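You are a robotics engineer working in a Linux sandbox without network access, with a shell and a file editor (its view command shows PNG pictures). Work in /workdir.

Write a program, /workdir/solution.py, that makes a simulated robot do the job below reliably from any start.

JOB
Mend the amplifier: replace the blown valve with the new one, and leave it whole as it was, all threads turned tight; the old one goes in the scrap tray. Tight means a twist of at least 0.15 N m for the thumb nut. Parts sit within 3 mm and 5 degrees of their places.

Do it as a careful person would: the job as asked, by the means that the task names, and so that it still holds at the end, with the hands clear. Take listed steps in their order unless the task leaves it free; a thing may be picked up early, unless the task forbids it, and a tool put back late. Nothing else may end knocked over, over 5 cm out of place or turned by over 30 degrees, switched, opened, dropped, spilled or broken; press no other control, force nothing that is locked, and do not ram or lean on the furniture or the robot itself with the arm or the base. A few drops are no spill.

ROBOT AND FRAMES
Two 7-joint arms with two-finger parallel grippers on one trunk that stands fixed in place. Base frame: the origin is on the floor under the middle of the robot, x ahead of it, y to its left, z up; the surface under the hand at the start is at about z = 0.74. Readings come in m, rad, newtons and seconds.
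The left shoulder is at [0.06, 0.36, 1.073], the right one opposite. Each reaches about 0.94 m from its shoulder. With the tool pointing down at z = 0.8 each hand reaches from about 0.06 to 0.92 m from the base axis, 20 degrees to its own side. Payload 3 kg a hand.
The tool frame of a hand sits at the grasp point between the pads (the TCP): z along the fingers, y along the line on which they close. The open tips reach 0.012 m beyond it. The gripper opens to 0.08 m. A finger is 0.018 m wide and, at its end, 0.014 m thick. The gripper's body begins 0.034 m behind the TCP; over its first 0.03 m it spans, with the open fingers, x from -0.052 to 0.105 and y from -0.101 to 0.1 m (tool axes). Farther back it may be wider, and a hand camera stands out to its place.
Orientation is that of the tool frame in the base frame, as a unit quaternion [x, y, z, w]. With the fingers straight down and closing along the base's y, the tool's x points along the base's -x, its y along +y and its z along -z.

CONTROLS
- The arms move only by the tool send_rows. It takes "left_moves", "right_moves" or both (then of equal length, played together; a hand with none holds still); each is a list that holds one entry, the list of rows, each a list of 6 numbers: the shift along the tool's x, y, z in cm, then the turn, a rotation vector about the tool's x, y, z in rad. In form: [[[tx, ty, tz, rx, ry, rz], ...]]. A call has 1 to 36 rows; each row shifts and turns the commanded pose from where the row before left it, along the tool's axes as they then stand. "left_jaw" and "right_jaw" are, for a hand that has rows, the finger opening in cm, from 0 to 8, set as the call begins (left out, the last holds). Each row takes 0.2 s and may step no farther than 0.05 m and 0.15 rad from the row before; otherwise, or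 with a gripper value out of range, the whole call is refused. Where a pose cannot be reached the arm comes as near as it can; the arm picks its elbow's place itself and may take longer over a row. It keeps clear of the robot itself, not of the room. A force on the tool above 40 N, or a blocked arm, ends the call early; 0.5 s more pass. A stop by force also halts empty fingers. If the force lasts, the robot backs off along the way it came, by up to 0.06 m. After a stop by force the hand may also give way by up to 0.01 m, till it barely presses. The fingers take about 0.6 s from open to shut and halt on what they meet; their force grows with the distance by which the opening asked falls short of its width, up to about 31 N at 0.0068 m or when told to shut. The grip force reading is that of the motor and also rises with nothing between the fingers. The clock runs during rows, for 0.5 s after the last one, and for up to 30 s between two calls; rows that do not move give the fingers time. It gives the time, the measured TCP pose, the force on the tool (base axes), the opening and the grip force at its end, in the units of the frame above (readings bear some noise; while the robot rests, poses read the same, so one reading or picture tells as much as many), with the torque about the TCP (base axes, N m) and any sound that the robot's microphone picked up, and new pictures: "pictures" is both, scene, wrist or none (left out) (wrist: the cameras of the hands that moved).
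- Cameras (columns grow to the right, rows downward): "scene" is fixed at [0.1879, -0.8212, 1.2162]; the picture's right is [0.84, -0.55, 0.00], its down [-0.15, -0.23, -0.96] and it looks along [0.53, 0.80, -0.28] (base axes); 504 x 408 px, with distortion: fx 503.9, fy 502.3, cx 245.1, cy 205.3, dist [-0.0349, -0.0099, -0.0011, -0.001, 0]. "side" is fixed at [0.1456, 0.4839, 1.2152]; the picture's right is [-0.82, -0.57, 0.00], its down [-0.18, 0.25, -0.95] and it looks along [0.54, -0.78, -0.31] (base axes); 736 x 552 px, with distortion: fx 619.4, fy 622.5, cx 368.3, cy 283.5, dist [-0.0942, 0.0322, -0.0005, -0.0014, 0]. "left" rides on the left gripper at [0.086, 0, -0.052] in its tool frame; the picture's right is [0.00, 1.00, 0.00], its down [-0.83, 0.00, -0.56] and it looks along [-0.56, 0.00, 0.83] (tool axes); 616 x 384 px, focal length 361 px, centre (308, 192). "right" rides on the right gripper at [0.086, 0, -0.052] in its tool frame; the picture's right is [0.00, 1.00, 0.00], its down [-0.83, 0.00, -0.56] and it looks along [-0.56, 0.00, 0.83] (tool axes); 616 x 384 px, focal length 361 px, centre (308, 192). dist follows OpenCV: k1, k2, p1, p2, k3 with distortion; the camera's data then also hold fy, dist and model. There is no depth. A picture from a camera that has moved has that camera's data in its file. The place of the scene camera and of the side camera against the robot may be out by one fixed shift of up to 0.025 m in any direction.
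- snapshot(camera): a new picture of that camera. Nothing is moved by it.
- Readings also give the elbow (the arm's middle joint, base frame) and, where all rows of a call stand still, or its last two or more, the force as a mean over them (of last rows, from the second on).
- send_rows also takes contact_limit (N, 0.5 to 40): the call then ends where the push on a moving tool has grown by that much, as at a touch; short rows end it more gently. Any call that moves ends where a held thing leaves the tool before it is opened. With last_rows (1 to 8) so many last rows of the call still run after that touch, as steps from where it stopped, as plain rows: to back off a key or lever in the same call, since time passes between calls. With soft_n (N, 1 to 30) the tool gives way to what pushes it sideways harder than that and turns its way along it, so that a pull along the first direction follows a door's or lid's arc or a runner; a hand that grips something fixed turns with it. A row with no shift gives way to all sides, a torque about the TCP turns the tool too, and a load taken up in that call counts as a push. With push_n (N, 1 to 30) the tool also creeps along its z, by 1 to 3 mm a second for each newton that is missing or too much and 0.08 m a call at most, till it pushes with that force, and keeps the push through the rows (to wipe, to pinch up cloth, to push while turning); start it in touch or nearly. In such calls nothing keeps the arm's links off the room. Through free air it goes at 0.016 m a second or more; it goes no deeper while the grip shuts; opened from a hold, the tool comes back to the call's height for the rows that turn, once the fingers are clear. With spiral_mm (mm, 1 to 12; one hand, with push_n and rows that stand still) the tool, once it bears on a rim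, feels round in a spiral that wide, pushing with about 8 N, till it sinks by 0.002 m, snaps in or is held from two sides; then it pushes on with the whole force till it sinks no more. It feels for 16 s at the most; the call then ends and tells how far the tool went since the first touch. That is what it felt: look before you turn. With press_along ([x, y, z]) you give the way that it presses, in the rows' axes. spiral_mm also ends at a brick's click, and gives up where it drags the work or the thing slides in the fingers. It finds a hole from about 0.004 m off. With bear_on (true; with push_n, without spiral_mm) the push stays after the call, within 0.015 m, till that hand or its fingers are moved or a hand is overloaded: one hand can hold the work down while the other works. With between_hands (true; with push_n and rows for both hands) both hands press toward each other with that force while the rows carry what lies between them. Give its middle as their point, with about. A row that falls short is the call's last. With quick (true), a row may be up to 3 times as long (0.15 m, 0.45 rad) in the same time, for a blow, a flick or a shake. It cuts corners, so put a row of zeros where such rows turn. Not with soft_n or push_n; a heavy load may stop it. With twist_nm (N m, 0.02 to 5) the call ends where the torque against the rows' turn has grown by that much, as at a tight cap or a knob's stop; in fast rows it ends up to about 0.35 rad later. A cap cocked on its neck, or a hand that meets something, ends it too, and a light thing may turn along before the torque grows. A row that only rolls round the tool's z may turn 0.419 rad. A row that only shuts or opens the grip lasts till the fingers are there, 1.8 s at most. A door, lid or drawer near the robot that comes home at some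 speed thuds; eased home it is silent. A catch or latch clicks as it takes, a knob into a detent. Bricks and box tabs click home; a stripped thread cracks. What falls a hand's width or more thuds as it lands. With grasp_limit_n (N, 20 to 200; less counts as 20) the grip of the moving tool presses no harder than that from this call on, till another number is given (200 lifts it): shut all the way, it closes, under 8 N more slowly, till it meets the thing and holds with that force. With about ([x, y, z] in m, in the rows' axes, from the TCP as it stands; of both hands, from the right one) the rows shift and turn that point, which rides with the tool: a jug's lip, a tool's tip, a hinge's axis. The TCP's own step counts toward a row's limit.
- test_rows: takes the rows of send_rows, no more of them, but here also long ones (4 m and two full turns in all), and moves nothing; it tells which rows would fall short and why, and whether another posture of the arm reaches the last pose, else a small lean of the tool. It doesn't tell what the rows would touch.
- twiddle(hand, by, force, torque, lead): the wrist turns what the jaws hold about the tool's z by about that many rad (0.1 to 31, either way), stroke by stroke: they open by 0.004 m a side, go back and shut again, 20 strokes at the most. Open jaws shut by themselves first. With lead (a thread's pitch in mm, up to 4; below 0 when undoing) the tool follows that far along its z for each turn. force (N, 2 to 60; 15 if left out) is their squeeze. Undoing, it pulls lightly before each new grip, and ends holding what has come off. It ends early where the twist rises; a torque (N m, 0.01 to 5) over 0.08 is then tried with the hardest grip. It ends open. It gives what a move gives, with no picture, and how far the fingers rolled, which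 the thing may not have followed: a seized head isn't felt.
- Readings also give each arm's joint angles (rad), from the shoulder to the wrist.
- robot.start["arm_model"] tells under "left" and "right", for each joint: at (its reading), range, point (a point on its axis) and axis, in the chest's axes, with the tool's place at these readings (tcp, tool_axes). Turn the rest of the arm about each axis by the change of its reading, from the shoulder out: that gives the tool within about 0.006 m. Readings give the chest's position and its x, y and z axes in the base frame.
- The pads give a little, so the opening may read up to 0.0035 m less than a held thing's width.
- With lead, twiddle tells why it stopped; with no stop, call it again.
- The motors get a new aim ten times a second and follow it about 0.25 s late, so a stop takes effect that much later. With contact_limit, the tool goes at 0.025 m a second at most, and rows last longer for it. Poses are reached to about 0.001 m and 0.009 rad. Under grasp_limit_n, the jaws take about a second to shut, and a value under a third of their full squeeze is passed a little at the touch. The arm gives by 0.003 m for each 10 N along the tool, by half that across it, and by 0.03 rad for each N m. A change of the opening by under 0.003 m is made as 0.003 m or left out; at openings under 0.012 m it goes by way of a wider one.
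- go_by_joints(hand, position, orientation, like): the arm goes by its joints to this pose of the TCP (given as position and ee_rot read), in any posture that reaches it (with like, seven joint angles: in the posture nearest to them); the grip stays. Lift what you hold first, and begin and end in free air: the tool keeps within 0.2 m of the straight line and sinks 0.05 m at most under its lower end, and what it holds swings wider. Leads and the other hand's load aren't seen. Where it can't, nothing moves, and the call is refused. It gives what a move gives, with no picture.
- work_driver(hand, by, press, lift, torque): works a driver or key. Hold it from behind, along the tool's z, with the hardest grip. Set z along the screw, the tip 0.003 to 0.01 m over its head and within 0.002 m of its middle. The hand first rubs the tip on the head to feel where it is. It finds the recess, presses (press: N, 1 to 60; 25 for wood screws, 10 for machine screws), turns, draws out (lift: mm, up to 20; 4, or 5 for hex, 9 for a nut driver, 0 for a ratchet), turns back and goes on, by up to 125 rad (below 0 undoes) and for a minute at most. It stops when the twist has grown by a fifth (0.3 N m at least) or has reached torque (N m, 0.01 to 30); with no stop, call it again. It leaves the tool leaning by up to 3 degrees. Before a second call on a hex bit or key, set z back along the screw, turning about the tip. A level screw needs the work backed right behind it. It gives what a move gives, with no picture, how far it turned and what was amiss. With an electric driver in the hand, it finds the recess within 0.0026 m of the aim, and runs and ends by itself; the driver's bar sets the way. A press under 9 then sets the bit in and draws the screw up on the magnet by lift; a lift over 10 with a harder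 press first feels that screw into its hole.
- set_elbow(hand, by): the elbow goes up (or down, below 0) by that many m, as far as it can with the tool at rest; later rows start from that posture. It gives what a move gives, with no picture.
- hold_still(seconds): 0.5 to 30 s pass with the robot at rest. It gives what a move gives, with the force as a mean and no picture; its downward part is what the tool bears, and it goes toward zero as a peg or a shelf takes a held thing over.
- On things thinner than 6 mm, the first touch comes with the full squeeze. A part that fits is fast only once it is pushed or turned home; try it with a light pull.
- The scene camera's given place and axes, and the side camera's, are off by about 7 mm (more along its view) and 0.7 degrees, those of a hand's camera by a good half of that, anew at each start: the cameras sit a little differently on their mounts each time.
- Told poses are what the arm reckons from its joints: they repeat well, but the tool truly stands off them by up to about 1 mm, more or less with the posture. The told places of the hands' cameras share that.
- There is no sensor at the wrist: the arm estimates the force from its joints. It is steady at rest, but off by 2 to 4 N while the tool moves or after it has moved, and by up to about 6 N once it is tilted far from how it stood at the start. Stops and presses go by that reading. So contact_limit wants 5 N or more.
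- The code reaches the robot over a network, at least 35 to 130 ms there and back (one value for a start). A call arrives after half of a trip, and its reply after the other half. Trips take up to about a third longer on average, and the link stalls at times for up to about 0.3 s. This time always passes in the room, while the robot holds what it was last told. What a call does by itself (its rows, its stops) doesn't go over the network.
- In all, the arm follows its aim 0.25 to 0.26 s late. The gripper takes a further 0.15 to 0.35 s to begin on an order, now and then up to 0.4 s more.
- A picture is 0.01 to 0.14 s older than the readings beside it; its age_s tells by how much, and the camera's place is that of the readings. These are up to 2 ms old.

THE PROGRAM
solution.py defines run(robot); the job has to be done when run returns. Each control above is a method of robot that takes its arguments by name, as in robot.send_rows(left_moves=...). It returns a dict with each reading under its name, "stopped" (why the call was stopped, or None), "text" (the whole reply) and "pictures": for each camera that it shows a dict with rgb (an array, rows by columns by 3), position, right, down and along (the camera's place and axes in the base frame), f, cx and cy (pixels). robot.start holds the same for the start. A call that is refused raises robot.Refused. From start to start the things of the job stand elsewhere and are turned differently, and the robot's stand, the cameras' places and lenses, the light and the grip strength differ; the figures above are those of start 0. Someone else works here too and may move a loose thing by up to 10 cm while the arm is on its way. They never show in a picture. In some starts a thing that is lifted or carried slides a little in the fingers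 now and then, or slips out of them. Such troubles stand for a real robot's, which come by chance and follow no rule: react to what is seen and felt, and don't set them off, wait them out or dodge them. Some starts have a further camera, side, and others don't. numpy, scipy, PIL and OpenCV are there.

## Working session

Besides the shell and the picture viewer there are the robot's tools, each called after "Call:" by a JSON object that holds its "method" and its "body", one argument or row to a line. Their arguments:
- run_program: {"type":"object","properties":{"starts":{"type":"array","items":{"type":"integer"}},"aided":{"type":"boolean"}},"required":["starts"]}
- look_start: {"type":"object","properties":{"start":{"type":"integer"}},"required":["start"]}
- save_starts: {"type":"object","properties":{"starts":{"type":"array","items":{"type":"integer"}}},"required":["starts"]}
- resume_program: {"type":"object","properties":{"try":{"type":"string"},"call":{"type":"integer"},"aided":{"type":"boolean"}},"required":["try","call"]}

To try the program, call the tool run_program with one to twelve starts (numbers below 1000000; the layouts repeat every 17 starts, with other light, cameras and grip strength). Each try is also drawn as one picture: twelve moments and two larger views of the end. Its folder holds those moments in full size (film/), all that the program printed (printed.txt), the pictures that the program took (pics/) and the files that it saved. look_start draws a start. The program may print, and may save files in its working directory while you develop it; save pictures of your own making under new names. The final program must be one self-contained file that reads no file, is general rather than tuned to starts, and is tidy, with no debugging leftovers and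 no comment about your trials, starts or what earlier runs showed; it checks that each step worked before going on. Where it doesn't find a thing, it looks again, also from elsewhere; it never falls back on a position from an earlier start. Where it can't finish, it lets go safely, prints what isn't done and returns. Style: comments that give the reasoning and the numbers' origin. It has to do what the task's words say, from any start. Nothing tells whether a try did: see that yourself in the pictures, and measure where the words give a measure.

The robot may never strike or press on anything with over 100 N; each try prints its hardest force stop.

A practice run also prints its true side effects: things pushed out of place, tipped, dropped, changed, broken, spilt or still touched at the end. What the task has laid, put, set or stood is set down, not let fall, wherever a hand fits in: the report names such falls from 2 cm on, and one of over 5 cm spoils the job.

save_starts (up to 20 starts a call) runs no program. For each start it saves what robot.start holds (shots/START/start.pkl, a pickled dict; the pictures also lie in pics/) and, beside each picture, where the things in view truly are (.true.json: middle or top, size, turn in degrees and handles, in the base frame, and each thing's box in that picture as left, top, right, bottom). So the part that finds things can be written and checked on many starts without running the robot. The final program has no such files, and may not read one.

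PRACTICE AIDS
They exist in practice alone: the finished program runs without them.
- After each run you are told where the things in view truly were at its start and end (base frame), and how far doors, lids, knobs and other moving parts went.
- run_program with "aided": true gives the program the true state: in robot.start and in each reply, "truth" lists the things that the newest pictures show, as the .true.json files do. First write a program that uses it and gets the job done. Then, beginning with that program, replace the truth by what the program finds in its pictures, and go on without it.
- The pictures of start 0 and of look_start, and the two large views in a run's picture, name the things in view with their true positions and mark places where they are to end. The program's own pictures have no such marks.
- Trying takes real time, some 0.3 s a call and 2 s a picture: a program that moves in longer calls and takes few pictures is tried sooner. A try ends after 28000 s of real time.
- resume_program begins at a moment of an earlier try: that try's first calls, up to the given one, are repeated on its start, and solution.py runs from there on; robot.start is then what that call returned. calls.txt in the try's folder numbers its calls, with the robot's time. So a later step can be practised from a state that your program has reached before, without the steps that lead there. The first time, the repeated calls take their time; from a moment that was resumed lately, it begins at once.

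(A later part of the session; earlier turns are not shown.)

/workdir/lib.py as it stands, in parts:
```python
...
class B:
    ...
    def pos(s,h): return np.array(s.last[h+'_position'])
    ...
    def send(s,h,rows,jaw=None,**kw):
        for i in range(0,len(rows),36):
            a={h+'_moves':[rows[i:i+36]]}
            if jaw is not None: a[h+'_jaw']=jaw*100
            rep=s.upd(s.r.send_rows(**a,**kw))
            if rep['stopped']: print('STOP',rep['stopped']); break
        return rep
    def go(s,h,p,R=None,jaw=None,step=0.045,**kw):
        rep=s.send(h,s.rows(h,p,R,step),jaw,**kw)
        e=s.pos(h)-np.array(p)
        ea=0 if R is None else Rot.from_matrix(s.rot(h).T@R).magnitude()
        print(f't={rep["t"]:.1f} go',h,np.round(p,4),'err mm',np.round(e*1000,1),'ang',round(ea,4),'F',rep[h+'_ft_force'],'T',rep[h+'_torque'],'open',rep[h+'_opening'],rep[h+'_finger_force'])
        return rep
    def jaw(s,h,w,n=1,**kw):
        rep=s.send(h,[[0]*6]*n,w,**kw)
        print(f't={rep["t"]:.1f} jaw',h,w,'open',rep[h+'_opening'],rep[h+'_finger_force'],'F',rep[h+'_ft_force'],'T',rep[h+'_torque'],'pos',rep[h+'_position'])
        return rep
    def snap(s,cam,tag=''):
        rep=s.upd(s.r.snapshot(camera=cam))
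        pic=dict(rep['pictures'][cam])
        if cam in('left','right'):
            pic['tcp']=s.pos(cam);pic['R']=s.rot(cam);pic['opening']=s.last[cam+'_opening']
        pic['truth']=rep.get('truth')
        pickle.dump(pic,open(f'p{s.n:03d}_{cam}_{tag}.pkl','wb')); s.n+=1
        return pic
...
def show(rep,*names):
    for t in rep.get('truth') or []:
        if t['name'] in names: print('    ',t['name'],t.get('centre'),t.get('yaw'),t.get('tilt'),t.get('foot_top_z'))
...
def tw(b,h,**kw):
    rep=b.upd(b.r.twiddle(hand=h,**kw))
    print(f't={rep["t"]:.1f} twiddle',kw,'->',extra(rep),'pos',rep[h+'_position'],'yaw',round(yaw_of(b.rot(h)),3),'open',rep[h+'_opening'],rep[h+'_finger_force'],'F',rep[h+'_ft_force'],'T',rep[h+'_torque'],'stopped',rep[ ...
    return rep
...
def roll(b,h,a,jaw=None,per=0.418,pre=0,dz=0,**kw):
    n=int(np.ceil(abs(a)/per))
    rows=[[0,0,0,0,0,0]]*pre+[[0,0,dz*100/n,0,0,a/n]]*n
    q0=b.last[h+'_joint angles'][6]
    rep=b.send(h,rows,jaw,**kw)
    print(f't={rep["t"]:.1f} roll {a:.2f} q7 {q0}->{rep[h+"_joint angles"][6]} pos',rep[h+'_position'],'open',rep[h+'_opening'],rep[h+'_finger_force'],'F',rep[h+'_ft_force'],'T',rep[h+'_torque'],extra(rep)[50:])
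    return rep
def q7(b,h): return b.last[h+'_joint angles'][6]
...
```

```bash
cd /workdir; cut -c1-300 runs/009_start0/printed.txt | grep -v -e '-0.195, 0.895' -e '-0.094, 0.922' -e ^left -e ^chest; tail -1 runs/009_start0/calls.txt
```

```text
t=84.4 go right [ 0.706 -0.296  0.944] err mm [-0.3 -0.6  0.1] ang 0.0045 F [-0.2, -3.1, 0.2] T [0.21, -0.08, 0.11] open 0.0242 30.7
STOP stopped in row 11 (right hand): the force on the tool changed by as much as was asked; the commanded pose now lies on the row's line, as far along as the tool got
t=87.2 go right [ 0.706 -0.296  0.929] err mm [0.1 0.6 6.4] ang 0.0045 F [1.8, -0.4, 0.9] T [0.12, -0.01, 0.23] open 0.0242 30.7
t=88.3 still pos [0.7061, -0.2954, 0.9354] open 0.0242 31.3 F [2.4, 0.1, 0.9] [2.37, 0.14, 0.9] T [0.13, 0.0, 0.21] 
     thumb nut [0.706, -0.296, 0.928] 116.0 0 [0.921, 0.935]
t=93.2 roll 5.15 q7 -3.199->1.642 pos [0.7062, -0.2954, 0.9345] open 0.0242 31.3 F [2.3, 0.7, 1.9] T [0.27, -0.04, 0.06] 0.524, -5.934]
pull 0.0 [5.4, 1.6, -5.1]
     thumb nut [0.706, -0.296, 0.927] -179.0 0 [0.92, 0.934]
t=99.9 roll -5.14 q7 1.642->-3.201 pos [0.7056, -0.2965, 0.9347] open 0.0361 0.1 F [0.3, -2.1, 0.8] T [0.09, 0.1, 0.08] 5.585, -0.698]
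t=101.1 jaw right 0 open 0.024 31.1 F [-1.2, 0.7, 1.1] T [0.11, -0.08, 0.16] pos [0.7058, -0.2957, 0.9344]
t=104.3 roll 5.15 q7 -3.196->1.639 pos [0.7061, -0.2952, 0.934] open 0.0235 31.0 F [2.7, 1.7, 0.3] T [0.13, -0.16, 0.07] 0.524, -5.934]
pull 0.0 [5.9, 2.4, -6.9]
     thumb nut [0.706, -0.296, 0.926] -110.0 0 [0.919, 0.933]
t=111.7 roll -5.14 q7 1.639->-3.203 pos [0.7053, -0.2957, 0.9359] open 0.0356 0.0 F [-0.5, -1.5, -0.4] T [0.17, -0.21, 0.22] 5.585, -0.698]
t=112.8 jaw right 0 open 0.0235 31.2 F [-0.3, -0.2, -0.3] T [0.18, -0.04, 0.17] pos [0.7053, -0.2956, 0.936]
STOP stopped in row 3 (right hand): the torque grew by the amount asked; the commanded pose is now the measured one
t=113.9 roll 5.14 q7 -3.192->-2.775 pos [0.7053, -0.2952, 0.9359] open 0.0235 30.5 F [-2.9, -4.0, -0.9] T [0.07, -0.13, 0.25] 5.585, -1.222] | stopped in row 3 (right hand): the torque grew by the amount asked; the commanded pose is now the measured one
     thumb nut [0.706, -0.296, 0.926] -136.0 0 [0.919, 0.933]
t=116.6 roll -0.73 q7 -2.773->-3.452 pos [0.7054, -0.2951, 0.9351] open 0.0356 0.1 F [-0.2, -1.7, -1.0] T [0.03, -0.21, 0.1] 5.934, -0.524]
t=117.7 jaw right 0 open 0.024 31.1 F [0.6, -2.4, -1.7] T [-0.2, -0.25, 0.15] pos [0.7055, -0.2959, 0.9348]
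t=121.3 roll 5.39 q7 -3.442->1.623 pos [0.7061, -0.2961, 0.934] open 0.024 31.3 F [4.2, -1.9, -0.6] T [0.18, 0.05, 0.21] 0.524, -5.934]
     thumb nut [0.706, -0.296, 0.925] -85.0 0 [0.918, 0.932]
t=126.3 roll -5.12 q7 1.623->-3.199 pos [0.7053, -0.295, 0.9335] open 0.0359 0.0 F [0.7, -1.6, 0.0] T [0.09, 0.1, 0.13] 5.934, -0.698]
t=127.5 jaw right 0 open 0.0235 31.0 F [0.6, -3.2, -0.7] T [0.11, 0.13, 0.11] pos [0.7057, -0.2955, 0.9337]
t=131.9 roll 5.15 q7 -3.197->1.642 pos [0.7061, -0.296, 0.933] open 0.0235 31.0 F [2.7, -3.5, -0.2] T [0.23, -0.18, 0.15] 0.524, -5.934]
     thumb nut [0.706, -0.296, 0.924] -19.0 0 [0.917, 0.931]
t=137.1 roll -5.14 q7 1.641->-3.197 pos [0.7059, -0.2951, 0.9327] open 0.0356 0.1 F [-0.2, -2.2, -0.7] T [0.23, -0.11, -0.1] 5.934, -0.698]
t=138.1 jaw right 0 open 0.0238 30.8 F [0.2, -3.6, -0.8] T [0.15, -0.12, -0.06] pos [0.7056, -0.2956, 0.933]
STOP stopped in row 3 (right hand): the torque grew by the amount asked; the commanded pose is now the measured one
t=139.2 roll 5.15 q7 -3.196->-2.641 pos [0.7056, -0.2952, 0.9329] open 0.0238 30.9 F [0.2, -4.0, 0.2] T [0.05, 0.2, 0.09] 5.061, -1.396] | stopped in row 3 (right hand): the torque grew by the amount asked; the commanded pose is now the measured one
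     thumb nut [0.706, -0.296, 0.924] -54.0 0 [0.917, 0.931]
t=181.7 twiddle {'by': 12, 'force': 15, 'lead': 1.0, 'torque': 0.25} -> fingers rolled: 12.008 | strokes: 5 pos [0.7061, -0.2954, 0.9314] yaw 0.34 open 0.0378 0.0 F [0.1, -1.4, -0.3] T [0.14, -0.06, 0.06] stopped None ['stopped', 'text', 't', 'fingers rolled', 'strokes', 'truth', 'pictures']
t: 181.7
right_position: [0.7061, -0.2954, 0.9314]
right_ee_rot: [-0.169, 0.986, 0.001, -0.003]
right_ft_force: [0.1, -1.4, -0.3]
right_mean force: [0.09, -1.34, -0.3]
right_torque: [0.14, -0.06, 0.06]
right_opening: 0.0378
right_finger_force: 0.0
right_joint angles: [0.028, 0.461, 0.079, 1.801, -0.042, 0.887, -0.215]
right_elbow: [0.2741, -0.348, 1.3199]
fingers rolled: 12.008
strokes: 5
     thumb nut [0.706, -0.296, 0.922] -24.0 0 [0.915, 0.929]
81 181.8 s snapshot
```

```bash
cd /workdir; cat > solution.py <<'E'
import sys,os
sys.path.insert(0,'/workdir')
from lib import *
def run(robot):
    b=B(robot)
    h='right'
    rep=tw(b,h,by=6,force=15,lead=1.0,torque=0.25)
    show(b.snap(h,'st'),'thumb nut')
    rep=tw(b,h,by=1,force=15,lead=1.0,torque=0.25)
    show(b.snap(h,'st'),'thumb nut')
    roll(b,h,-2.5-q7(b,h),jaw=0.036)
    for i in range(3): roll(b,h,0.03)
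    b.jaw(h,0)
    for i in range(14):
        roll(b,h,0.03)
    show(b.snap(h,'st'),'thumb nut')
    for i in range(3):
        roll(b,h,0.8)
        show(b.snap(h,'st'),'thumb nut')
    b.jaw(h,0.04)
    b.go(h,b.pos(h)+[0,0,0.05])
E
```

```text
(no output)
```

Call:
{"method": "resume_program", "body": {
  "try": "runs/009_start0",
  "call": 80,
  "aided": true
}}

```text
start 0: the program ran to its end; ended at 240 s after 32 calls; force stops 0; side effects: none; picture: runs/010_start0/film.png
truly, at the start (base frame, m): valve retainer middle [0.706, -0.195, 0.884], turned -90.0 degrees; valve cage middle [0.706, -0.195, 0.864], turned -90.0 degrees; valve middle [0.706, -0.15, 0.837], turned -90.0 degrees; valve middle [0.554, -0.271, 0.794], turned -101.0 degrees; thumb nut middle [0.706, -0.195, 0.895], turned -90.0 degrees; thumb nut middle [0.706, -0.094, 0.922], turned -90.0 degrees; thumb nut middle [0.706, -0.296, 0.922], turned -90.0 degrees; blown valve middle [0.706, -0.24, 0.837], turned -90.0 degrees; scrap top [0.565, -0.108, 0.744], turned -78.0 degrees; valve holder middle [0.554, -0.271, 0.751], turned -101.0 degrees; diffuser block middle [0.591, -0.483, 0.781], turned -96.0 degrees; diffuser block middle [0.515, -0.485, 0.757], turned -90.0 degrees; scrap tray middle [0.565, -0.108, 0.757], turned -78.0 degrees; diffuser block middle [0.667, -0.483, 0.781], turned -91.0 degrees; diffuser block middle [0.515, -0.56, 0.757], turned -84.0 degrees; diffuser block middle [0.588, -0.56, 0.769], turned -87.0 degrees
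truly, at the end (base frame, m): valve retainer middle [0.706, -0.195, 0.884], turned -90.0 degrees; valve cage middle [0.706, -0.195, 0.864], turned -90.0 degrees; valve middle [0.706, -0.15, 0.837], turned -90.0 degrees; valve middle [0.554, -0.271, 0.794], turned -101.0 degrees; thumb nut middle [0.706, -0.195, 0.895], turned -90.0 degrees; thumb nut middle [0.706, -0.094, 0.922], turned -90.0 degrees; thumb nut middle [0.706, -0.296, 0.922], turned 93.0 degrees; blown valve middle [0.706, -0.24, 0.837], turned -90.0 degrees; scrap top [0.565, -0.108, 0.744], turned -78.0 degrees; valve amplifier middle [0.743, -0.195, 0.832], turned -90.0 degrees; diffuser block middle [0.743, -0.48, 0.793], turned -95.0 degrees; diffuser block middle [0.667, -0.483, 0.781], turned -91.0 degrees; valve holder middle [0.554, -0.271, 0.751], turned -101.0 degrees; diffuser block middle [0.819, -0.48, 0.793], turned -92.0 degrees; diffuser block middle [0.591, -0.483, 0.781], turned -96.0 degrees; amplifier leaflet middle [0.977, -0.192, 0.873], turned -85.0 degrees
, -1.92]
t=227.6 roll 0.03 q7 -2.066->-2.033 pos [0.7059, -0.2953, 0.9302] open 0.0242 30.4 F [-2.4, -2.2, 1.6] T [0.1, -0.19, 0.22] 4.363, -1.92]
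t=228.4 roll 0.03 q7 -2.033->-2.009 pos [0.706, -0.2953, 0.9302] open 0.0242 30.8 F [-0.1, -2.2, 0.3] T [0.13, -0.11, 0.15] 4.363, -2.094]
t=229.2 roll 0.03 q7 -2.009->-1.979 pos [0.706, -0.2953, 0.9302] open 0.0242 31.2 F [-0.1, -2.3, 1.3] T [0.14, -0.21, 0.18] 4.712, -2.094]
t=229.9 roll 0.03 q7 -1.979->-1.95 pos [0.7059, -0.2952, 0.9302] open 0.0242 30.8 F [0.8, -2.4, 0.4] T [0.07, 0.08, 0.13] 4.712, -2.094]
t=230.7 roll 0.03 q7 -1.95->-1.923 pos [0.7059, -0.2952, 0.9302] open 0.0242 30.9 F [-0.1, -1.6, -0.2] T [-0.01, 0.01, 0.2] 4.712, -2.094]
t=231.5 roll 0.03 q7 -1.923->-1.895 pos [0.706, -0.2953, 0.9302] open 0.0242 30.9 F [-2.8, -1.7, 0.0] T [0.11, 0.16, 0.14] 4.538, -2.094]
t=232.2 roll 0.03 q7 -1.895->-1.871 pos [0.7061, -0.2955, 0.9302] open 0.0242 30.6 F [0.5, -1.3, -0.5] T [-0.06, 0.01, 0.19] 4.189, -2.094]
t=233.0 roll 0.03 q7 -1.871->-1.831 pos [0.7062, -0.2956, 0.9302] open 0.024 30.8 F [1.9, -0.2, 0.0] T [-0.09, 0.01, 0.16] 4.189, -2.269]
     thumb nut [0.706, -0.195, 0.895] -90.0 0 [0.888, 0.902]
     thumb nut [0.706, -0.094, 0.922] -90.0 0 [0.915, 0.929]
     thumb nut [0.706, -0.296, 0.922] 94.0 0 [0.915, 0.929]
t=234.9 roll 0.80 q7 -1.831->-1.087 pos [0.7062, -0.2958, 0.93] open 0.024 30.8 F [-1.3, -0.9, -1.1] T [-0.06, -0.37, 0.23] 3.665, -2.967]
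     thumb nut [0.706, -0.195, 0.895] -90.0 0 [0.888, 0.902]
     thumb nut [0.706, -0.094, 0.922] -90.0 0 [0.915, 0.929]
     thumb nut [0.706, -0.296, 0.922] 93.0 0 [0.915, 0.929]
t=236.0 roll 0.80 q7 -1.087->-0.328 pos [0.7065, -0.2951, 0.9311] open 0.0242 30.7 F [-0.9, -2.0, -0.1] T [0.23, -0.24, 0.01] 2.967, -3.84]
     thumb nut [0.706, -0.195, 0.895] -90.0 0 [0.888, 0.902]
     thumb nut [0.706, -0.094, 0.922] -90.0 0 [0.915, 0.929]
     thumb nut [0.706, -0.296, 0.922] 93.0 0 [0.915, 0.929]
t=237.1 roll 0.80 q7 -0.328->0.419 pos [0.7069, -0.2954, 0.9316] open 0.024 31.1 F [1.7, -3.5, 0.2] T [0.09, 0.09, 0.33] 1.745, -4.538]
     thumb nut [0.706, -0.195, 0.895] -90.0 0 [0.888, 0.902]
     thumb nut [0.706, -0.094, 0.922] -90.0 0 [0.915, 0.929]
     thumb nut [0.706, -0.296, 0.922] 93.0 0 [0.915, 0.929]
t=239.1 jaw right 0.04 open 0.0398 0.1 F [-1.2, -2.4, -0.4] T [0.34, 0.02, 0.07] pos [0.706, -0.2952, 0.9303]
t=240.1 go right [ 0.706  -0.2952  0.9803] err mm [ 0.8 -0.1  0.4] ang 0 F [0.0, -1.5, -0.8] T [0.09, 0.14, 0.22] open 0.0398 0.1
```

```bash
cd /workdir; cut -c1-400 runs/010_start0/printed.txt | grep -v -e '-0.195, 0.895' -e '-0.094, 0.922' -e ^left -e ^chest; tail -1 runs/010_start0/calls.txt
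```

```text
t=208.1 twiddle {'by': 6, 'force': 15, 'lead': 1.0, 'torque': 0.25} -> fingers rolled: 3.944 | strokes: 4 | stopped: the twist at the wrist rose to the torque asked for pos [0.7063, -0.2953, 0.9309] yaw 0.364 open 0.0378 0.1 F [-1.3, -0.9, -0.6] T [0.27, -0.36, 0.03] stopped the twist at the wrist rose to the torque asked for ['stopped', 'text', 't', 'fingers rolled', 'strokes', 'truth', 'pictures
     thumb nut [0.706, -0.296, 0.922] 99.0 0 [0.915, 0.929]
t=216.3 twiddle {'by': 1, 'force': 15, 'lead': 1.0, 'torque': 0.25} -> fingers rolled: 0.995 | strokes: 1 pos [0.7063, -0.2954, 0.9309] yaw -0.643 open 0.0378 0.0 F [-0.5, -1.3, 0.9] T [0.12, -0.12, 0.23] stopped None ['stopped', 'text', 't', 'fingers rolled', 'strokes', 'truth', 'pictures']
     thumb nut [0.706, -0.296, 0.922] 99.0 0 [0.915, 0.929]
t=218.7 roll -3.21 q7 0.707->-2.318 pos [0.7067, -0.2957, 0.9307] open 0.035 0.0 F [-0.9, -1.7, -0.1] T [0.29, -0.01, 0.16] 4.712, -1.745]
t=219.5 roll 0.03 q7 -2.318->-2.281 pos [0.7057, -0.2956, 0.9299] open 0.035 0.0 F [-0.6, -1.8, 0.7] T [0.35, -0.09, 0.13] 5.061, -1.745]
t=220.3 roll 0.03 q7 -2.281->-2.253 pos [0.7061, -0.2953, 0.9303] open 0.035 0.1 F [-1.4, -1.7, 0.8] T [0.18, -0.18, 0.05] 5.061, -1.745]
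t=221.1 roll 0.03 q7 -2.253->-2.224 pos [0.7061, -0.2954, 0.9302] open 0.035 0.1 F [-0.8, -1.4, -0.9] T [0.09, -0.09, 0.0] 4.887, -1.745]
t=222.2 jaw right 0 open 0.0238 31.1 F [-2.3, -1.9, -0.2] T [0.22, -0.23, 0.02] pos [0.706, -0.2954, 0.9302]
t=223.0 roll 0.03 q7 -2.224->-2.208 pos [0.706, -0.2954, 0.9302] open 0.0238 30.7 F [-0.4, -1.8, -1.0] T [0.08, -0.03, 0.34] 4.538, -1.745]
t=223.8 roll 0.03 q7 -2.208->-2.178 pos [0.706, -0.2954, 0.9302] open 0.0238 31.3 F [0.5, -1.5, -1.5] T [0.07, 0.17, 0.27] 4.538, -1.745]
t=224.5 roll 0.03 q7 -2.178->-2.149 pos [0.706, -0.2954, 0.9302] open 0.0238 30.4 F [-1.1, -1.7, 0.1] T [0.08, 0.17, 0.2] 4.887, -1.92]
t=225.3 roll 0.03 q7 -2.149->-2.121 pos [0.706, -0.2953, 0.9302] open 0.0238 31.1 F [1.3, -2.0, -0.8] T [0.13, 0.23, 0.34] 4.887, -1.92]
t=226.1 roll 0.03 q7 -2.121->-2.089 pos [0.706, -0.2953, 0.9302] open 0.0238 30.7 F [-0.6, -1.8, 0.3] T [0.16, 0.14, 0.31] 4.887, -1.92]
t=226.9 roll 0.03 q7 -2.089->-2.066 pos [0.7059, -0.2953, 0.9302] open 0.024 30.9 F [-0.6, -2.5, 0.6] T [0.2, 0.11, 0.32] 4.712, -1.92]
t=227.6 roll 0.03 q7 -2.066->-2.033 pos [0.7059, -0.2953, 0.9302] open 0.0242 30.4 F [-2.4, -2.2, 1.6] T [0.1, -0.19, 0.22] 4.363, -1.92]
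t=228.4 roll 0.03 q7 -2.033->-2.009 pos [0.706, -0.2953, 0.9302] open 0.0242 30.8 F [-0.1, -2.2, 0.3] T [0.13, -0.11, 0.15] 4.363, -2.094]
t=229.2 roll 0.03 q7 -2.009->-1.979 pos [0.706, -0.2953, 0.9302] open 0.0242 31.2 F [-0.1, -2.3, 1.3] T [0.14, -0.21, 0.18] 4.712, -2.094]
t=229.9 roll 0.03 q7 -1.979->-1.95 pos [0.7059, -0.2952, 0.9302] open 0.0242 30.8 F [0.8, -2.4, 0.4] T [0.07, 0.08, 0.13] 4.712, -2.094]
t=230.7 roll 0.03 q7 -1.95->-1.923 pos [0.7059, -0.2952, 0.9302] open 0.0242 30.9 F [-0.1, -1.6, -0.2] T [-0.01, 0.01, 0.2] 4.712, -2.094]
t=231.5 roll 0.03 q7 -1.923->-1.895 pos [0.706, -0.2953, 0.9302] open 0.0242 30.9 F [-2.8, -1.7, 0.0] T [0.11, 0.16, 0.14] 4.538, -2.094]
t=232.2 roll 0.03 q7 -1.895->-1.871 pos [0.7061, -0.2955, 0.9302] open 0.0242 30.6 F [0.5, -1.3, -0.5] T [-0.06, 0.01, 0.19] 4.189, -2.094]
t=233.0 roll 0.03 q7 -1.871->-1.831 pos [0.7062, -0.2956, 0.9302] open 0.024 30.8 F [1.9, -0.2, 0.0] T [-0.09, 0.01, 0.16] 4.189, -2.269]
     thumb nut [0.706, -0.296, 0.922] 94.0 0 [0.915, 0.929]
t=234.9 roll 0.80 q7 -1.831->-1.087 pos [0.7062, -0.2958, 0.93] open 0.024 30.8 F [-1.3, -0.9, -1.1] T [-0.06, -0.37, 0.23] 3.665, -2.967]
     thumb nut [0.706, -0.296, 0.922] 93.0 0 [0.915, 0.929]
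t=236.0 roll 0.80 q7 -1.087->-0.328 pos [0.7065, -0.2951, 0.9311] open 0.0242 30.7 F [-0.9, -2.0, -0.1] T [0.23, -0.24, 0.01] 2.967, -3.84]
     thumb nut [0.706, -0.296, 0.922] 93.0 0 [0.915, 0.929]
t=237.1 roll 0.80 q7 -0.328->0.419 pos [0.7069, -0.2954, 0.9316] open 0.024 31.1 F [1.7, -3.5, 0.2] T [0.09, 0.09, 0.33] 1.745, -4.538]
     thumb nut [0.706, -0.296, 0.922] 93.0 0 [0.915, 0.929]
t=239.1 jaw right 0.04 open 0.0398 0.1 F [-1.2, -2.4, -0.4] T [0.34, 0.02, 0.07] pos [0.706, -0.2952, 0.9303]
t=240.1 go right [ 0.706  -0.2952  0.9803] err mm [ 0.8 -0.1  0.4] ang 0 F [0.0, -1.5, -0.8] T [0.09, 0.14, 0.22] open 0.0398 0.1
112 240.1 s send_rows
```

```bash
cd /workdir; cat > solution.py <<'E'
import sys,os
sys.path.insert(0,'/workdir')
from lib import *
def series(b,h,a,n,tag):
    v=[]
    for i in range(n):
        rep=b.send(h,[[0,0,0,0,0,a]]); v.append(rep[h+'_torque'][2])
    print(tag,a,np.round(v,2).tolist(),'mean',np.mean(v).round(3),'sd',np.std(v).round(3))
def run(robot):
    b=B(robot)
    h='right'
    series(b,h,0.03,14,'open')
    b.jaw(h,0)
    series(b,h,0.03,14,'shut')
    show(b.snap(h,'st'),'thumb nut')
    b.jaw(h,0.036)
    series(b,h,0.15,10,'open')
    b.jaw(h,0)
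    series(b,h,0.15,10,'shut')
    show(b.snap(h,'st'),'thumb nut')
    b.jaw(h,0.036)
    series(b,h,-0.02,12,'open')
    b.jaw(h,0)
    for i in range(8):
        series(b,h,-0.02,2,'shut')
        show(b.snap(h,'st'),'thumb nut')
    b.jaw(h,0.036)
    for tq in (0.3,0.4,0.6):
        rep=tw(b,h,by=2,force=15,lead=1.0,torque=tq)
        show(b.snap(h,'st'),'thumb nut')
E
```

```text
(no output)
```

Call:
{"method": "resume_program", "body": {
  "try": "runs/010_start0",
  "call": 85,
  "aided": true
}}

```text
start 0: the program ran to its end; ended at 357 s after 98 calls; force stops 0; side effects: none; picture: runs/011_start0/film.png
truly, at the start (base frame, m): valve retainer middle [0.706, -0.195, 0.884], turned -90.0 degrees; valve cage middle [0.706, -0.195, 0.864], turned -90.0 degrees; valve middle [0.706, -0.15, 0.837], turned -90.0 degrees; valve middle [0.554, -0.271, 0.794], turned -101.0 degrees; thumb nut middle [0.706, -0.195, 0.895], turned -90.0 degrees; thumb nut middle [0.706, -0.094, 0.922], turned -90.0 degrees; thumb nut middle [0.706, -0.296, 0.922], turned -90.0 degrees; blown valve middle [0.706, -0.24, 0.837], turned -90.0 degrees; scrap top [0.565, -0.108, 0.744], turned -78.0 degrees; valve holder middle [0.554, -0.271, 0.751], turned -101.0 degrees; diffuser block middle [0.591, -0.483, 0.781], turned -96.0 degrees; diffuser block middle [0.515, -0.485, 0.757], turned -90.0 degrees; scrap tray middle [0.565, -0.108, 0.757], turned -78.0 degrees; diffuser block middle [0.667, -0.483, 0.781], turned -91.0 degrees; diffuser block middle [0.515, -0.56, 0.757], turned -84.0 degrees; diffuser block middle [0.588, -0.56, 0.769], turned -87.0 degrees
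truly, at the end (base frame, m): valve retainer middle [0.706, -0.195, 0.884], turned -90.0 degrees; valve cage middle [0.706, -0.195, 0.864], turned -90.0 degrees; valve middle [0.706, -0.15, 0.837], turned -90.0 degrees; valve middle [0.554, -0.271, 0.794], turned -101.0 degrees; thumb nut middle [0.706, -0.195, 0.895], turned -90.0 degrees; thumb nut middle [0.706, -0.094, 0.922], turned -90.0 degrees; thumb nut middle [0.706, -0.296, 0.922], turned 94.0 degrees; blown valve middle [0.706, -0.24, 0.837], turned -90.0 degrees; scrap top [0.565, -0.108, 0.744], turned -78.0 degrees; valve amplifier middle [0.743, -0.195, 0.832], turned -90.0 degrees; diffuser block middle [0.743, -0.48, 0.793], turned -95.0 degrees; valve holder middle [0.554, -0.271, 0.751], turned -101.0 degrees; diffuser block middle [0.667, -0.483, 0.781], turned -91.0 degrees; diffuser block middle [0.819, -0.48, 0.793], turned -92.0 degrees; diffuser block middle [0.591, -0.483, 0.781], turned -96.0 degrees; scrap tray middle [0.565, -0.108, 0.757], turned -78.0 degrees
005
     thumb nut [0.706, -0.195, 0.895] -90.0 0 [0.888, 0.902]
     thumb nut [0.706, -0.094, 0.922] -90.0 0 [0.915, 0.929]
     thumb nut [0.706, -0.296, 0.922] 95.0 0 [0.915, 0.929]
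shut -0.02 [-0.01, 0.05] mean 0.02 sd 0.03
     thumb nut [0.706, -0.195, 0.895] -90.0 0 [0.888, 0.902]
     thumb nut [0.706, -0.094, 0.922] -90.0 0 [0.915, 0.929]
     thumb nut [0.706, -0.296, 0.922] 95.0 0 [0.915, 0.929]
shut -0.02 [-0.02, -0.02] mean -0.02 sd 0.0
     thumb nut [0.706, -0.195, 0.895] -90.0 0 [0.888, 0.902]
     thumb nut [0.706, -0.094, 0.922] -90.0 0 [0.915, 0.929]
     thumb nut [0.706, -0.296, 0.922] 95.0 0 [0.915, 0.929]
shut -0.02 [-0.09, -0.15] mean -0.12 sd 0.03
     thumb nut [0.706, -0.195, 0.895] -90.0 0 [0.888, 0.902]
     thumb nut [0.706, -0.094, 0.922] -90.0 0 [0.915, 0.929]
     thumb nut [0.706, -0.296, 0.922] 95.0 0 [0.915, 0.929]
t=285.3 jaw right 0.036 open 0.0356 0.0 F [0.3, -1.5, -1.6] T [0.1, 0.02, -0.01] pos [0.7063, -0.2958, 0.931]
t=315.2 twiddle {'by': 2, 'force': 15, 'lead': 1.0, 'torque': 0.3} -> fingers rolled: 1.1 | strokes: 4 | stopped: the twist at the wrist rose to the torque asked for pos [0.7061, -0.2956, 0.9309] yaw -0.758 open 0.0376 0.1 F [0.1, -1.2, -1.1] T [0.1, 0.0, 0.09] stopped the twist at the wrist rose to the torque asked for ['stopped', 'text', 't', 'fingers rolled', 'strokes', 'truth', 'pictures']
     thumb nut [0.706, -0.195, 0.895] -90.0 0 [0.888, 0.902]
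     thumb nut [0.706, -0.094, 0.922] -90.0 0 [0.915, 0.929]
     thumb nut [0.706, -0.296, 0.922] 94.0 0 [0.915, 0.929]
t=332.9 twiddle {'by': 2, 'force': 15, 'lead': 1.0, 'torque': 0.4} -> fingers rolled: 2.007 | strokes: 2 pos [0.7061, -0.2961, 0.9311] yaw -1.692 open 0.0378 0.0 F [0.4, -0.2, -0.7] T [0.05, 0.08, 0.03] stopped None ['stopped', 'text', 't', 'fingers rolled', 'strokes', 'truth', 'pictures']
     thumb nut [0.706, -0.195, 0.895] -90.0 0 [0.888, 0.902]
     thumb nut [0.706, -0.094, 0.922] -90.0 0 [0.915, 0.929]
     thumb nut [0.706, -0.296, 0.922] 94.0 0 [0.915, 0.929]
t=356.6 twiddle {'by': 2, 'force': 15, 'lead': 1.0, 'torque': 0.6} -> fingers rolled: 2.007 | strokes: 2 pos [0.7061, -0.2959, 0.9315] yaw -1.591 open 0.0372 0.1 F [0.5, -0.2, -0.6] T [-0.02, 0.05, 0.13] stopped None ['stopped', 'text', 't', 'fingers rolled', 'strokes', 'truth', 'pictures']
     thumb nut [0.706, -0.195, 0.895] -90.0 0 [0.888, 0.902]
     thumb nut [0.706, -0.094, 0.922] -90.0 0 [0.915, 0.929]
     thumb nut [0.706, -0.296, 0.922] 94.0 0 [0.915, 0.929]
```

```bash
cd /workdir; cut -c1-330 runs/011_start0/printed.txt | grep -v -e '-0.195, 0.895' -e '-0.094, 0.922' -e ^left -e ^chest; tail -1 runs/011_start0/calls.txt
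```

```text
open 0.03 [0.13, 0.05, 0.0, 0.05, 0.08, 0.09, 0.04, 0.02, 0.08, 0.08, 0.32, 0.28, 0.23, 0.28] mean 0.124 sd 0.103
t=230.7 jaw right 0 open 0.024 30.7 F [-1.9, -2.0, 0.5] T [-0.14, 0.28, 0.15] pos [0.7063, -0.2953, 0.9308]
shut 0.03 [0.32, 0.31, 0.27, 0.26, 0.28, 0.35, 0.38, 0.42, 0.44, 0.44, 0.37, 0.48, 0.35, 0.4] mean 0.362 sd 0.066
     thumb nut [0.706, -0.296, 0.922] 94.0 0 [0.915, 0.929]
t=242.8 jaw right 0.036 open 0.0361 0.1 F [-0.8, -1.3, 0.3] T [0.11, 0.04, 0.18] pos [0.7063, -0.2952, 0.9308]
open 0.15 [0.06, 0.06, 0.07, -0.12, -0.05, -0.03, 0.19, 0.01, 0.08, -0.01] mean 0.026 sd 0.081
t=251.6 jaw right 0 open 0.024 31.2 F [0.2, -2.4, -0.6] T [0.28, 0.09, 0.03] pos [0.7065, -0.2956, 0.9307]
shut 0.15 [0.23, 0.26, 0.52, 0.25, 0.22, -0.03, 0.36, 0.13, 0.19, 0.38] mean 0.251 sd 0.141
     thumb nut [0.706, -0.296, 0.922] 93.0 0 [0.915, 0.929]
t=260.7 jaw right 0.036 open 0.0356 0.1 F [-0.9, -0.9, 0.7] T [0.02, -0.26, 0.21] pos [0.7064, -0.2956, 0.9308]
open -0.02 [0.15, 0.13, 0.17, 0.14, 0.15, 0.15, 0.08, 0.08, 0.18, 0.18, 0.13, 0.17] mean 0.142 sd 0.032
t=271.2 jaw right 0 open 0.0242 31.2 F [-1.5, -2.3, 1.6] T [0.07, -0.07, 0.16] pos [0.706, -0.2954, 0.931]
shut -0.02 [0.08, 0.02] mean 0.05 sd 0.03
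     thumb nut [0.706, -0.296, 0.922] 94.0 0 [0.915, 0.929]
shut -0.02 [0.06, 0.01] mean 0.035 sd 0.025
     thumb nut [0.706, -0.296, 0.922] 94.0 0 [0.915, 0.929]
shut -0.02 [-0.01, 0.02] mean 0.005 sd 0.015
     thumb nut [0.706, -0.296, 0.922] 94.0 0 [0.915, 0.929]
shut -0.02 [0.05, 0.03] mean 0.04 sd 0.01
     thumb nut [0.706, -0.296, 0.922] 94.0 0 [0.915, 0.929]
shut -0.02 [-0.07, -0.08] mean -0.075 sd 0.005
     thumb nut [0.706, -0.296, 0.922] 95.0 0 [0.915, 0.929]
shut -0.02 [-0.01, 0.05] mean 0.02 sd 0.03
     thumb nut [0.706, -0.296, 0.922] 95.0 0 [0.915, 0.929]
shut -0.02 [-0.02, -0.02] mean -0.02 sd 0.0
     thumb nut [0.706, -0.296, 0.922] 95.0 0 [0.915, 0.929]
shut -0.02 [-0.09, -0.15] mean -0.12 sd 0.03
     thumb nut [0.706, -0.296, 0.922] 95.0 0 [0.915, 0.929]
t=285.3 jaw right 0.036 open 0.0356 0.0 F [0.3, -1.5, -1.6] T [0.1, 0.02, -0.01] pos [0.7063, -0.2958, 0.931]
t=315.2 twiddle {'by': 2, 'force': 15, 'lead': 1.0, 'torque': 0.3} -> fingers rolled: 1.1 | strokes: 4 | stopped: the twist at the wrist rose to the torque asked for pos [0.7061, -0.2956, 0.9309] yaw -0.758 open 0.0376 0.1 F [0.1, -1.2, -1.1] T [0.1, 0.0, 0.09] stopped the twist at the wrist rose to the torque asked for ['stoppe
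     thumb nut [0.706, -0.296, 0.922] 94.0 0 [0.915, 0.929]
t=332.9 twiddle {'by': 2, 'force': 15, 'lead': 1.0, 'torque': 0.4} -> fingers rolled: 2.007 | strokes: 2 pos [0.7061, -0.2961, 0.9311] yaw -1.692 open 0.0378 0.0 F [0.4, -0.2, -0.7] T [0.05, 0.08, 0.03] stopped None ['stopped', 'text', 't', 'fingers rolled', 'strokes', 'truth', 'pictures']
     thumb nut [0.706, -0.296, 0.922] 94.0 0 [0.915, 0.929]
t=356.6 twiddle {'by': 2, 'force': 15, 'lead': 1.0, 'torque': 0.6} -> fingers rolled: 2.007 | strokes: 2 pos [0.7061, -0.2959, 0.9315] yaw -1.591 open 0.0372 0.1 F [0.5, -0.2, -0.6] T [-0.02, 0.05, 0.13] stopped None ['stopped', 'text', 't', 'fingers rolled', 'strokes', 'truth', 'pictures']
     thumb nut [0.706, -0.296, 0.922] 94.0 0 [0.915, 0.929]
183 356.7 s snapshot
```

```bash
cd /workdir; cat > motion.py <<'E'
import math, pickle
import numpy as np, cv2
from scipy.spatial.transform import Rotation
DOWN=np.array([[-1.,0,0],[0,1,0],[0,0,-1]])
def rotvec(v): return Rotation.from_rotvec(v).as_matrix()
def rz(a): return rotvec([0,0,a])
def down(yaw=0,lean=0): return rz(yaw)@rotvec([0,lean,0])@DOWN
def wrap(a): return (a+np.pi)%(2*np.pi)-np.pi
def yaw_of(R): return math.atan2(-R[0,1],R[1,1])
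def extra(rep):
    return ' | '.join(l for l in rep['text'].split('\n') if not l.startswith(('left','right','chest','t:')))
class Rig:
    def __init__(s,robot):
        s.robot=robot; s.state=dict(robot.start); s.n=0
        s.left=Hand(s,'left'); s.right=Hand(s,'right')
    def call(s,what,**kw):
        rep=getattr(s.robot,what)(**kw); s.state.update(rep); return rep
    def snap(s,cam,tag=''):
        rep=s.call('snapshot',camera=cam)
        pic=dict(rep['pictures'][cam])
        if cam in('left','right'):
            h=getattr(s,cam); pic.update(tcp=h.p,R=h.R,opening=h.opening,hand=cam)
        pic['truth']=rep.get('truth'); pic['t']=rep.get('t')
        pickle.dump(pic,open(f'p{s.n:03d}_{cam}_{tag}.pkl','wb')); s.n+=1
        return pic
class Hand:
    def __init__(s,rig,name):
        s.rig=rig; s.name=name; s.aim_p=s.p; s.aim_R=s.R
        s.sign=1 if name=='left' else -1
    def get(s,k): return s.rig.state[f'{s.name}_{k}']
    p=property(lambda s:np.array(s.get('position')))
    R=property(lambda s:Rotation.from_quat(s.get('ee_rot')).as_matrix())
    force=property(lambda s:np.array(s.get('ft_force')))
    opening=property(lambda s:s.get('opening'))
    wrist=property(lambda s:s.get('joint angles')[6])
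    def log(s,what,rep):
        print(f"t={rep['t']:.1f} {s.name} {what} p={s.p.tolist()} yaw={yaw_of(s.R):.3f} q7={s.wrist} F={s.get('ft_force')} T={s.get('torque')} o={s.opening} g={s.get('finger_force')}",extra(rep)[:260])
    def send(s,rows,jaw=None,free=True,what='rows',**kw):
        for i in range(0,len(rows),36):
            part=[[float(x) for x in r] for r in rows[i:i+36]]
            a={s.name+'_moves':[part]}
            if jaw is not None: a[s.name+'_jaw']=100*jaw
            p0=s.aim_p
            for r in part:
                s.aim_p=s.aim_p+s.aim_R@np.array(r[:3])/100; s.aim_R=s.aim_R@rotvec(r[3:])
            rep=s.rig.call('send_rows',**a,**kw)
            if rep['stopped']:
                d=s.aim_p-p0
                if "row's line" in rep['stopped'] and np.linalg.norm(d)>1e-6: s.aim_p=p0+d*(d@(s.p-p0))/(d@d)
                else: s.aim_p,s.aim_R=s.p,s.R
                break
            if 'push_n' in kw or 'soft_n' in kw: s.aim_p,s.aim_R=s.p,s.R
            elif free:
                dp=s.p-s.aim_p; dr=Rotation.from_matrix(s.aim_R.T@s.R).as_rotvec()
                s.aim_p=s.aim_p+dp*(1 if np.linalg.norm(dp)>0.003 else 0.4)
                s.aim_R=s.aim_R@rotvec(dr*(1 if np.linalg.norm(dr)>0.025 else 0.4))
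        s.log(what,rep)
        return rep
    def line(s,p0,R0,p,R,step):
        rv=Rotation.from_matrix(R0.T@R).as_rotvec(); d=np.array(p)-p0
        n=max(1,math.ceil(max(np.linalg.norm(d)/step,np.linalg.norm(rv)/0.145)))
        return [list(100*(R0@rotvec(rv*i/n)).T@d/n)+list(rv/n) for i in range(n)]
    def plan(s,p,R,step=0.045):
        p=np.array(p,float); R0=s.aim_R
        turn=wrap(yaw_of(R)-yaw_of(R0))
        sh=np.array([0.06,0.36*s.sign])
        az=lambda q:math.atan2(q[1]-sh[1],q[0]-sh[0])
        swing=az(p)-az(s.aim_p)
        turn=min((turn+k*2*np.pi for k in(-1,0,1)),key=lambda t:abs(s.wrist+s.sign*(t-swing)+0.785)+0.08*abs(t))
        n=max(1,math.ceil(np.linalg.norm(p-s.aim_p)/step))
        along=np.clip(turn,-0.14*n,0.14*n)
        rest=turn-along
        rows=[]
        if abs(rest)>0.1 and R0[2,2]<-0.99:
            k=math.ceil(abs(rest)/0.41); rows+=[[0,0,0,0,0,-rest/k]]*k; R0=R0@rz(-rest)
            return rows+s.line(s.aim_p,R0,p,R,step)
        if abs(turn)>2:
            mid=(s.aim_p+p)/2; Rm=down(yaw_of(R0)+turn/2)
            return s.line(s.aim_p,R0,mid,Rm,step)+s.line(mid,Rm,p,R,step)
        return s.line(s.aim_p,R0,p,R,step)
    def go(s,p,R=None,step=0.045,jaw=None,tol=None,**kw):
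        R=s.aim_R if R is None else R
        rep=s.send(s.plan(p,R,step),jaw,what=f'go{np.round(p,4).tolist()}',**kw)
        for i in range(3):
            if tol is None or rep['stopped'] or (np.linalg.norm(s.p-p)<tol and Rotation.from_matrix(s.R.T@R).magnitude()<0.006): break
            s.aim_p,s.aim_R=s.p,s.R
            rep=s.send(s.line(s.p,s.R,p,R,step),what='fine')
        s.miss=np.linalg.norm(s.p-p)
        return rep
    def test(s,p,R):
        return s.rig.robot.test_rows(**{s.name+'_moves':[[[float(x) for x in r] for r in s.plan(p,R,0.2)[:36]]]})
    def jaw(s,w,**kw): return s.send([[0]*6],w,free=False,what=f'jaw{w}',**kw)
    def roll(s,a,jaw=None,wait=0,**kw):
        n=math.ceil(abs(a)/0.418)
        return s.send([[0]*6]*wait+[[0,0,0,0,0,a/n]]*n,jaw,what=f'roll{a:.2f}',**kw)
CAMP=np.array([0.086,0,-0.052]); CAMA=np.array([-0.5628,0,0.8265])
def view_pose(target,dist,R): return np.array(target)-R@CAMA*dist-R@CAMP
def truth(pic,name): return [t for t in (pic.get('truth') or []) if t['name']==name]
def show(pic,*names):
    for t in pic.get('truth') or []:
        if t['name'] in names: print('    ',t['name'],t.get('centre'),t.get('yaw'),t.get('tilt'),t.get('foot_top_z'))
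E
cat > solution.py <<'E'
import sys,os
sys.path.insert(0,'/workdir')
from motion import *
def run(robot):
    g=Rig(robot); L,Rr=g.left,g.right
    order=(L,Rr) if L.p[1]<0.2 else (Rr,L)
    for h in order: h.go([0.5,0.22*h.sign,1.17],down())
    pics=[g.snap(h.name,'survey') for h in order]
    for h in order: h.go([0.36,0.3*h.sign,1.15],down())
    pics+=[g.snap(h.name,'survey2') for h in order]
    c=np.array([t for p in pics for t in truth(p,'valve cage')][0]['centre']); c[2]=0.92
    h,o=(L,Rr) if c[1]>-0.05 else (Rr,L)
    o.go([0.3,0.5*o.sign,1.15],down())
    rep=h.test([0.9,-0.5*h.sign,0.9],down()); print({k:v for k,v in rep.items()})
    rep=h.test([0.5,0,0.9],down()); print({k:v for k,v in rep.items()})
    for yaw,d in ((0,0.24),(1.2,0.26),(-1.2,0.26),(0,0.17)):
        h.go(view_pose(c+[0,0,0.0],d,down(yaw)),down(yaw)); g.snap(h.name,'cal')
    sp=[t for p in pics for t in truth(p,'valve') if t['centre'][2]<0.8][0]
    s=np.array(sp['centre'])
    h.go([s[0]+0.03,s[1],1.0],down()); p=g.snap(h.name,'spare'); show(p,'valve','scrap tray','valve holder')
    h.go([s[0]-0.03,s[1],0.92],down()); p=g.snap(h.name,'spare'); show(p,'valve','scrap tray','valve holder')
    sp=[t for t in truth(p,'valve') if t['centre'][2]<0.8]
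    if not sp: return
    s=np.array(sp[0]['centre']); s[2]=0.823
    Y=np.pi/2*(-h.sign)
    h.go(s+[0,0,0.17],down(0)); h.go(s+[0,0,0.17],down(Y),jaw=0.05)
    h.go(s+[0,0,0.06],down(Y),contact_limit=None) if 0 else h.go(s+[0,0,0.06],down(Y))
    p=g.snap(h.name,'spare'); show(p,'valve','scrap tray','valve holder')
    sp=[t for t in truth(p,'valve') if t['centre'][2]<0.8]
    if not sp or np.linalg.norm(np.array(sp[0]['centre'][:2])-s[:2])>0.003: print('MOVED'); return
    rep=h.go(s,down(Y),step=0.01,contact_limit=8)
    if rep['stopped']: return
    h.jaw(0); p=g.snap(h.name,'held')
    def rel(tag):
        p=g.snap(h.name,tag)
        for t in truth(p,'valve')+truth(p,'valve holder'):
            if np.linalg.norm(np.array(t['centre'][:2])-c[:2])>0.05 or t['centre'][2]>0.85: print('   REL',t['name'],t['centre'],np.round(h.R.T@(t['centre']-h.p),4),t['yaw'],t['tilt'])
    rel('held')
    for q,st in ((s+[0,0,0.02],0.005),(s+[0,0,0.21],0.04),([c[0],c[1],1.04],0.04),(s+[0,0,0.21],0.04),(s+[0,0,0.03],0.04)):
        rep=h.go(q,down(Y),step=st); rel('carry')
        if rep['stopped']:
            g.call('hold_still',seconds=1); rel('lost'); g.snap('scene','lost'); return
    h.go(s,down(Y),step=0.004,contact_limit=8); h.jaw(0.05); h.go(s+[0,0,0.08]); rel('back')
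E
```

```text
(no output)
```

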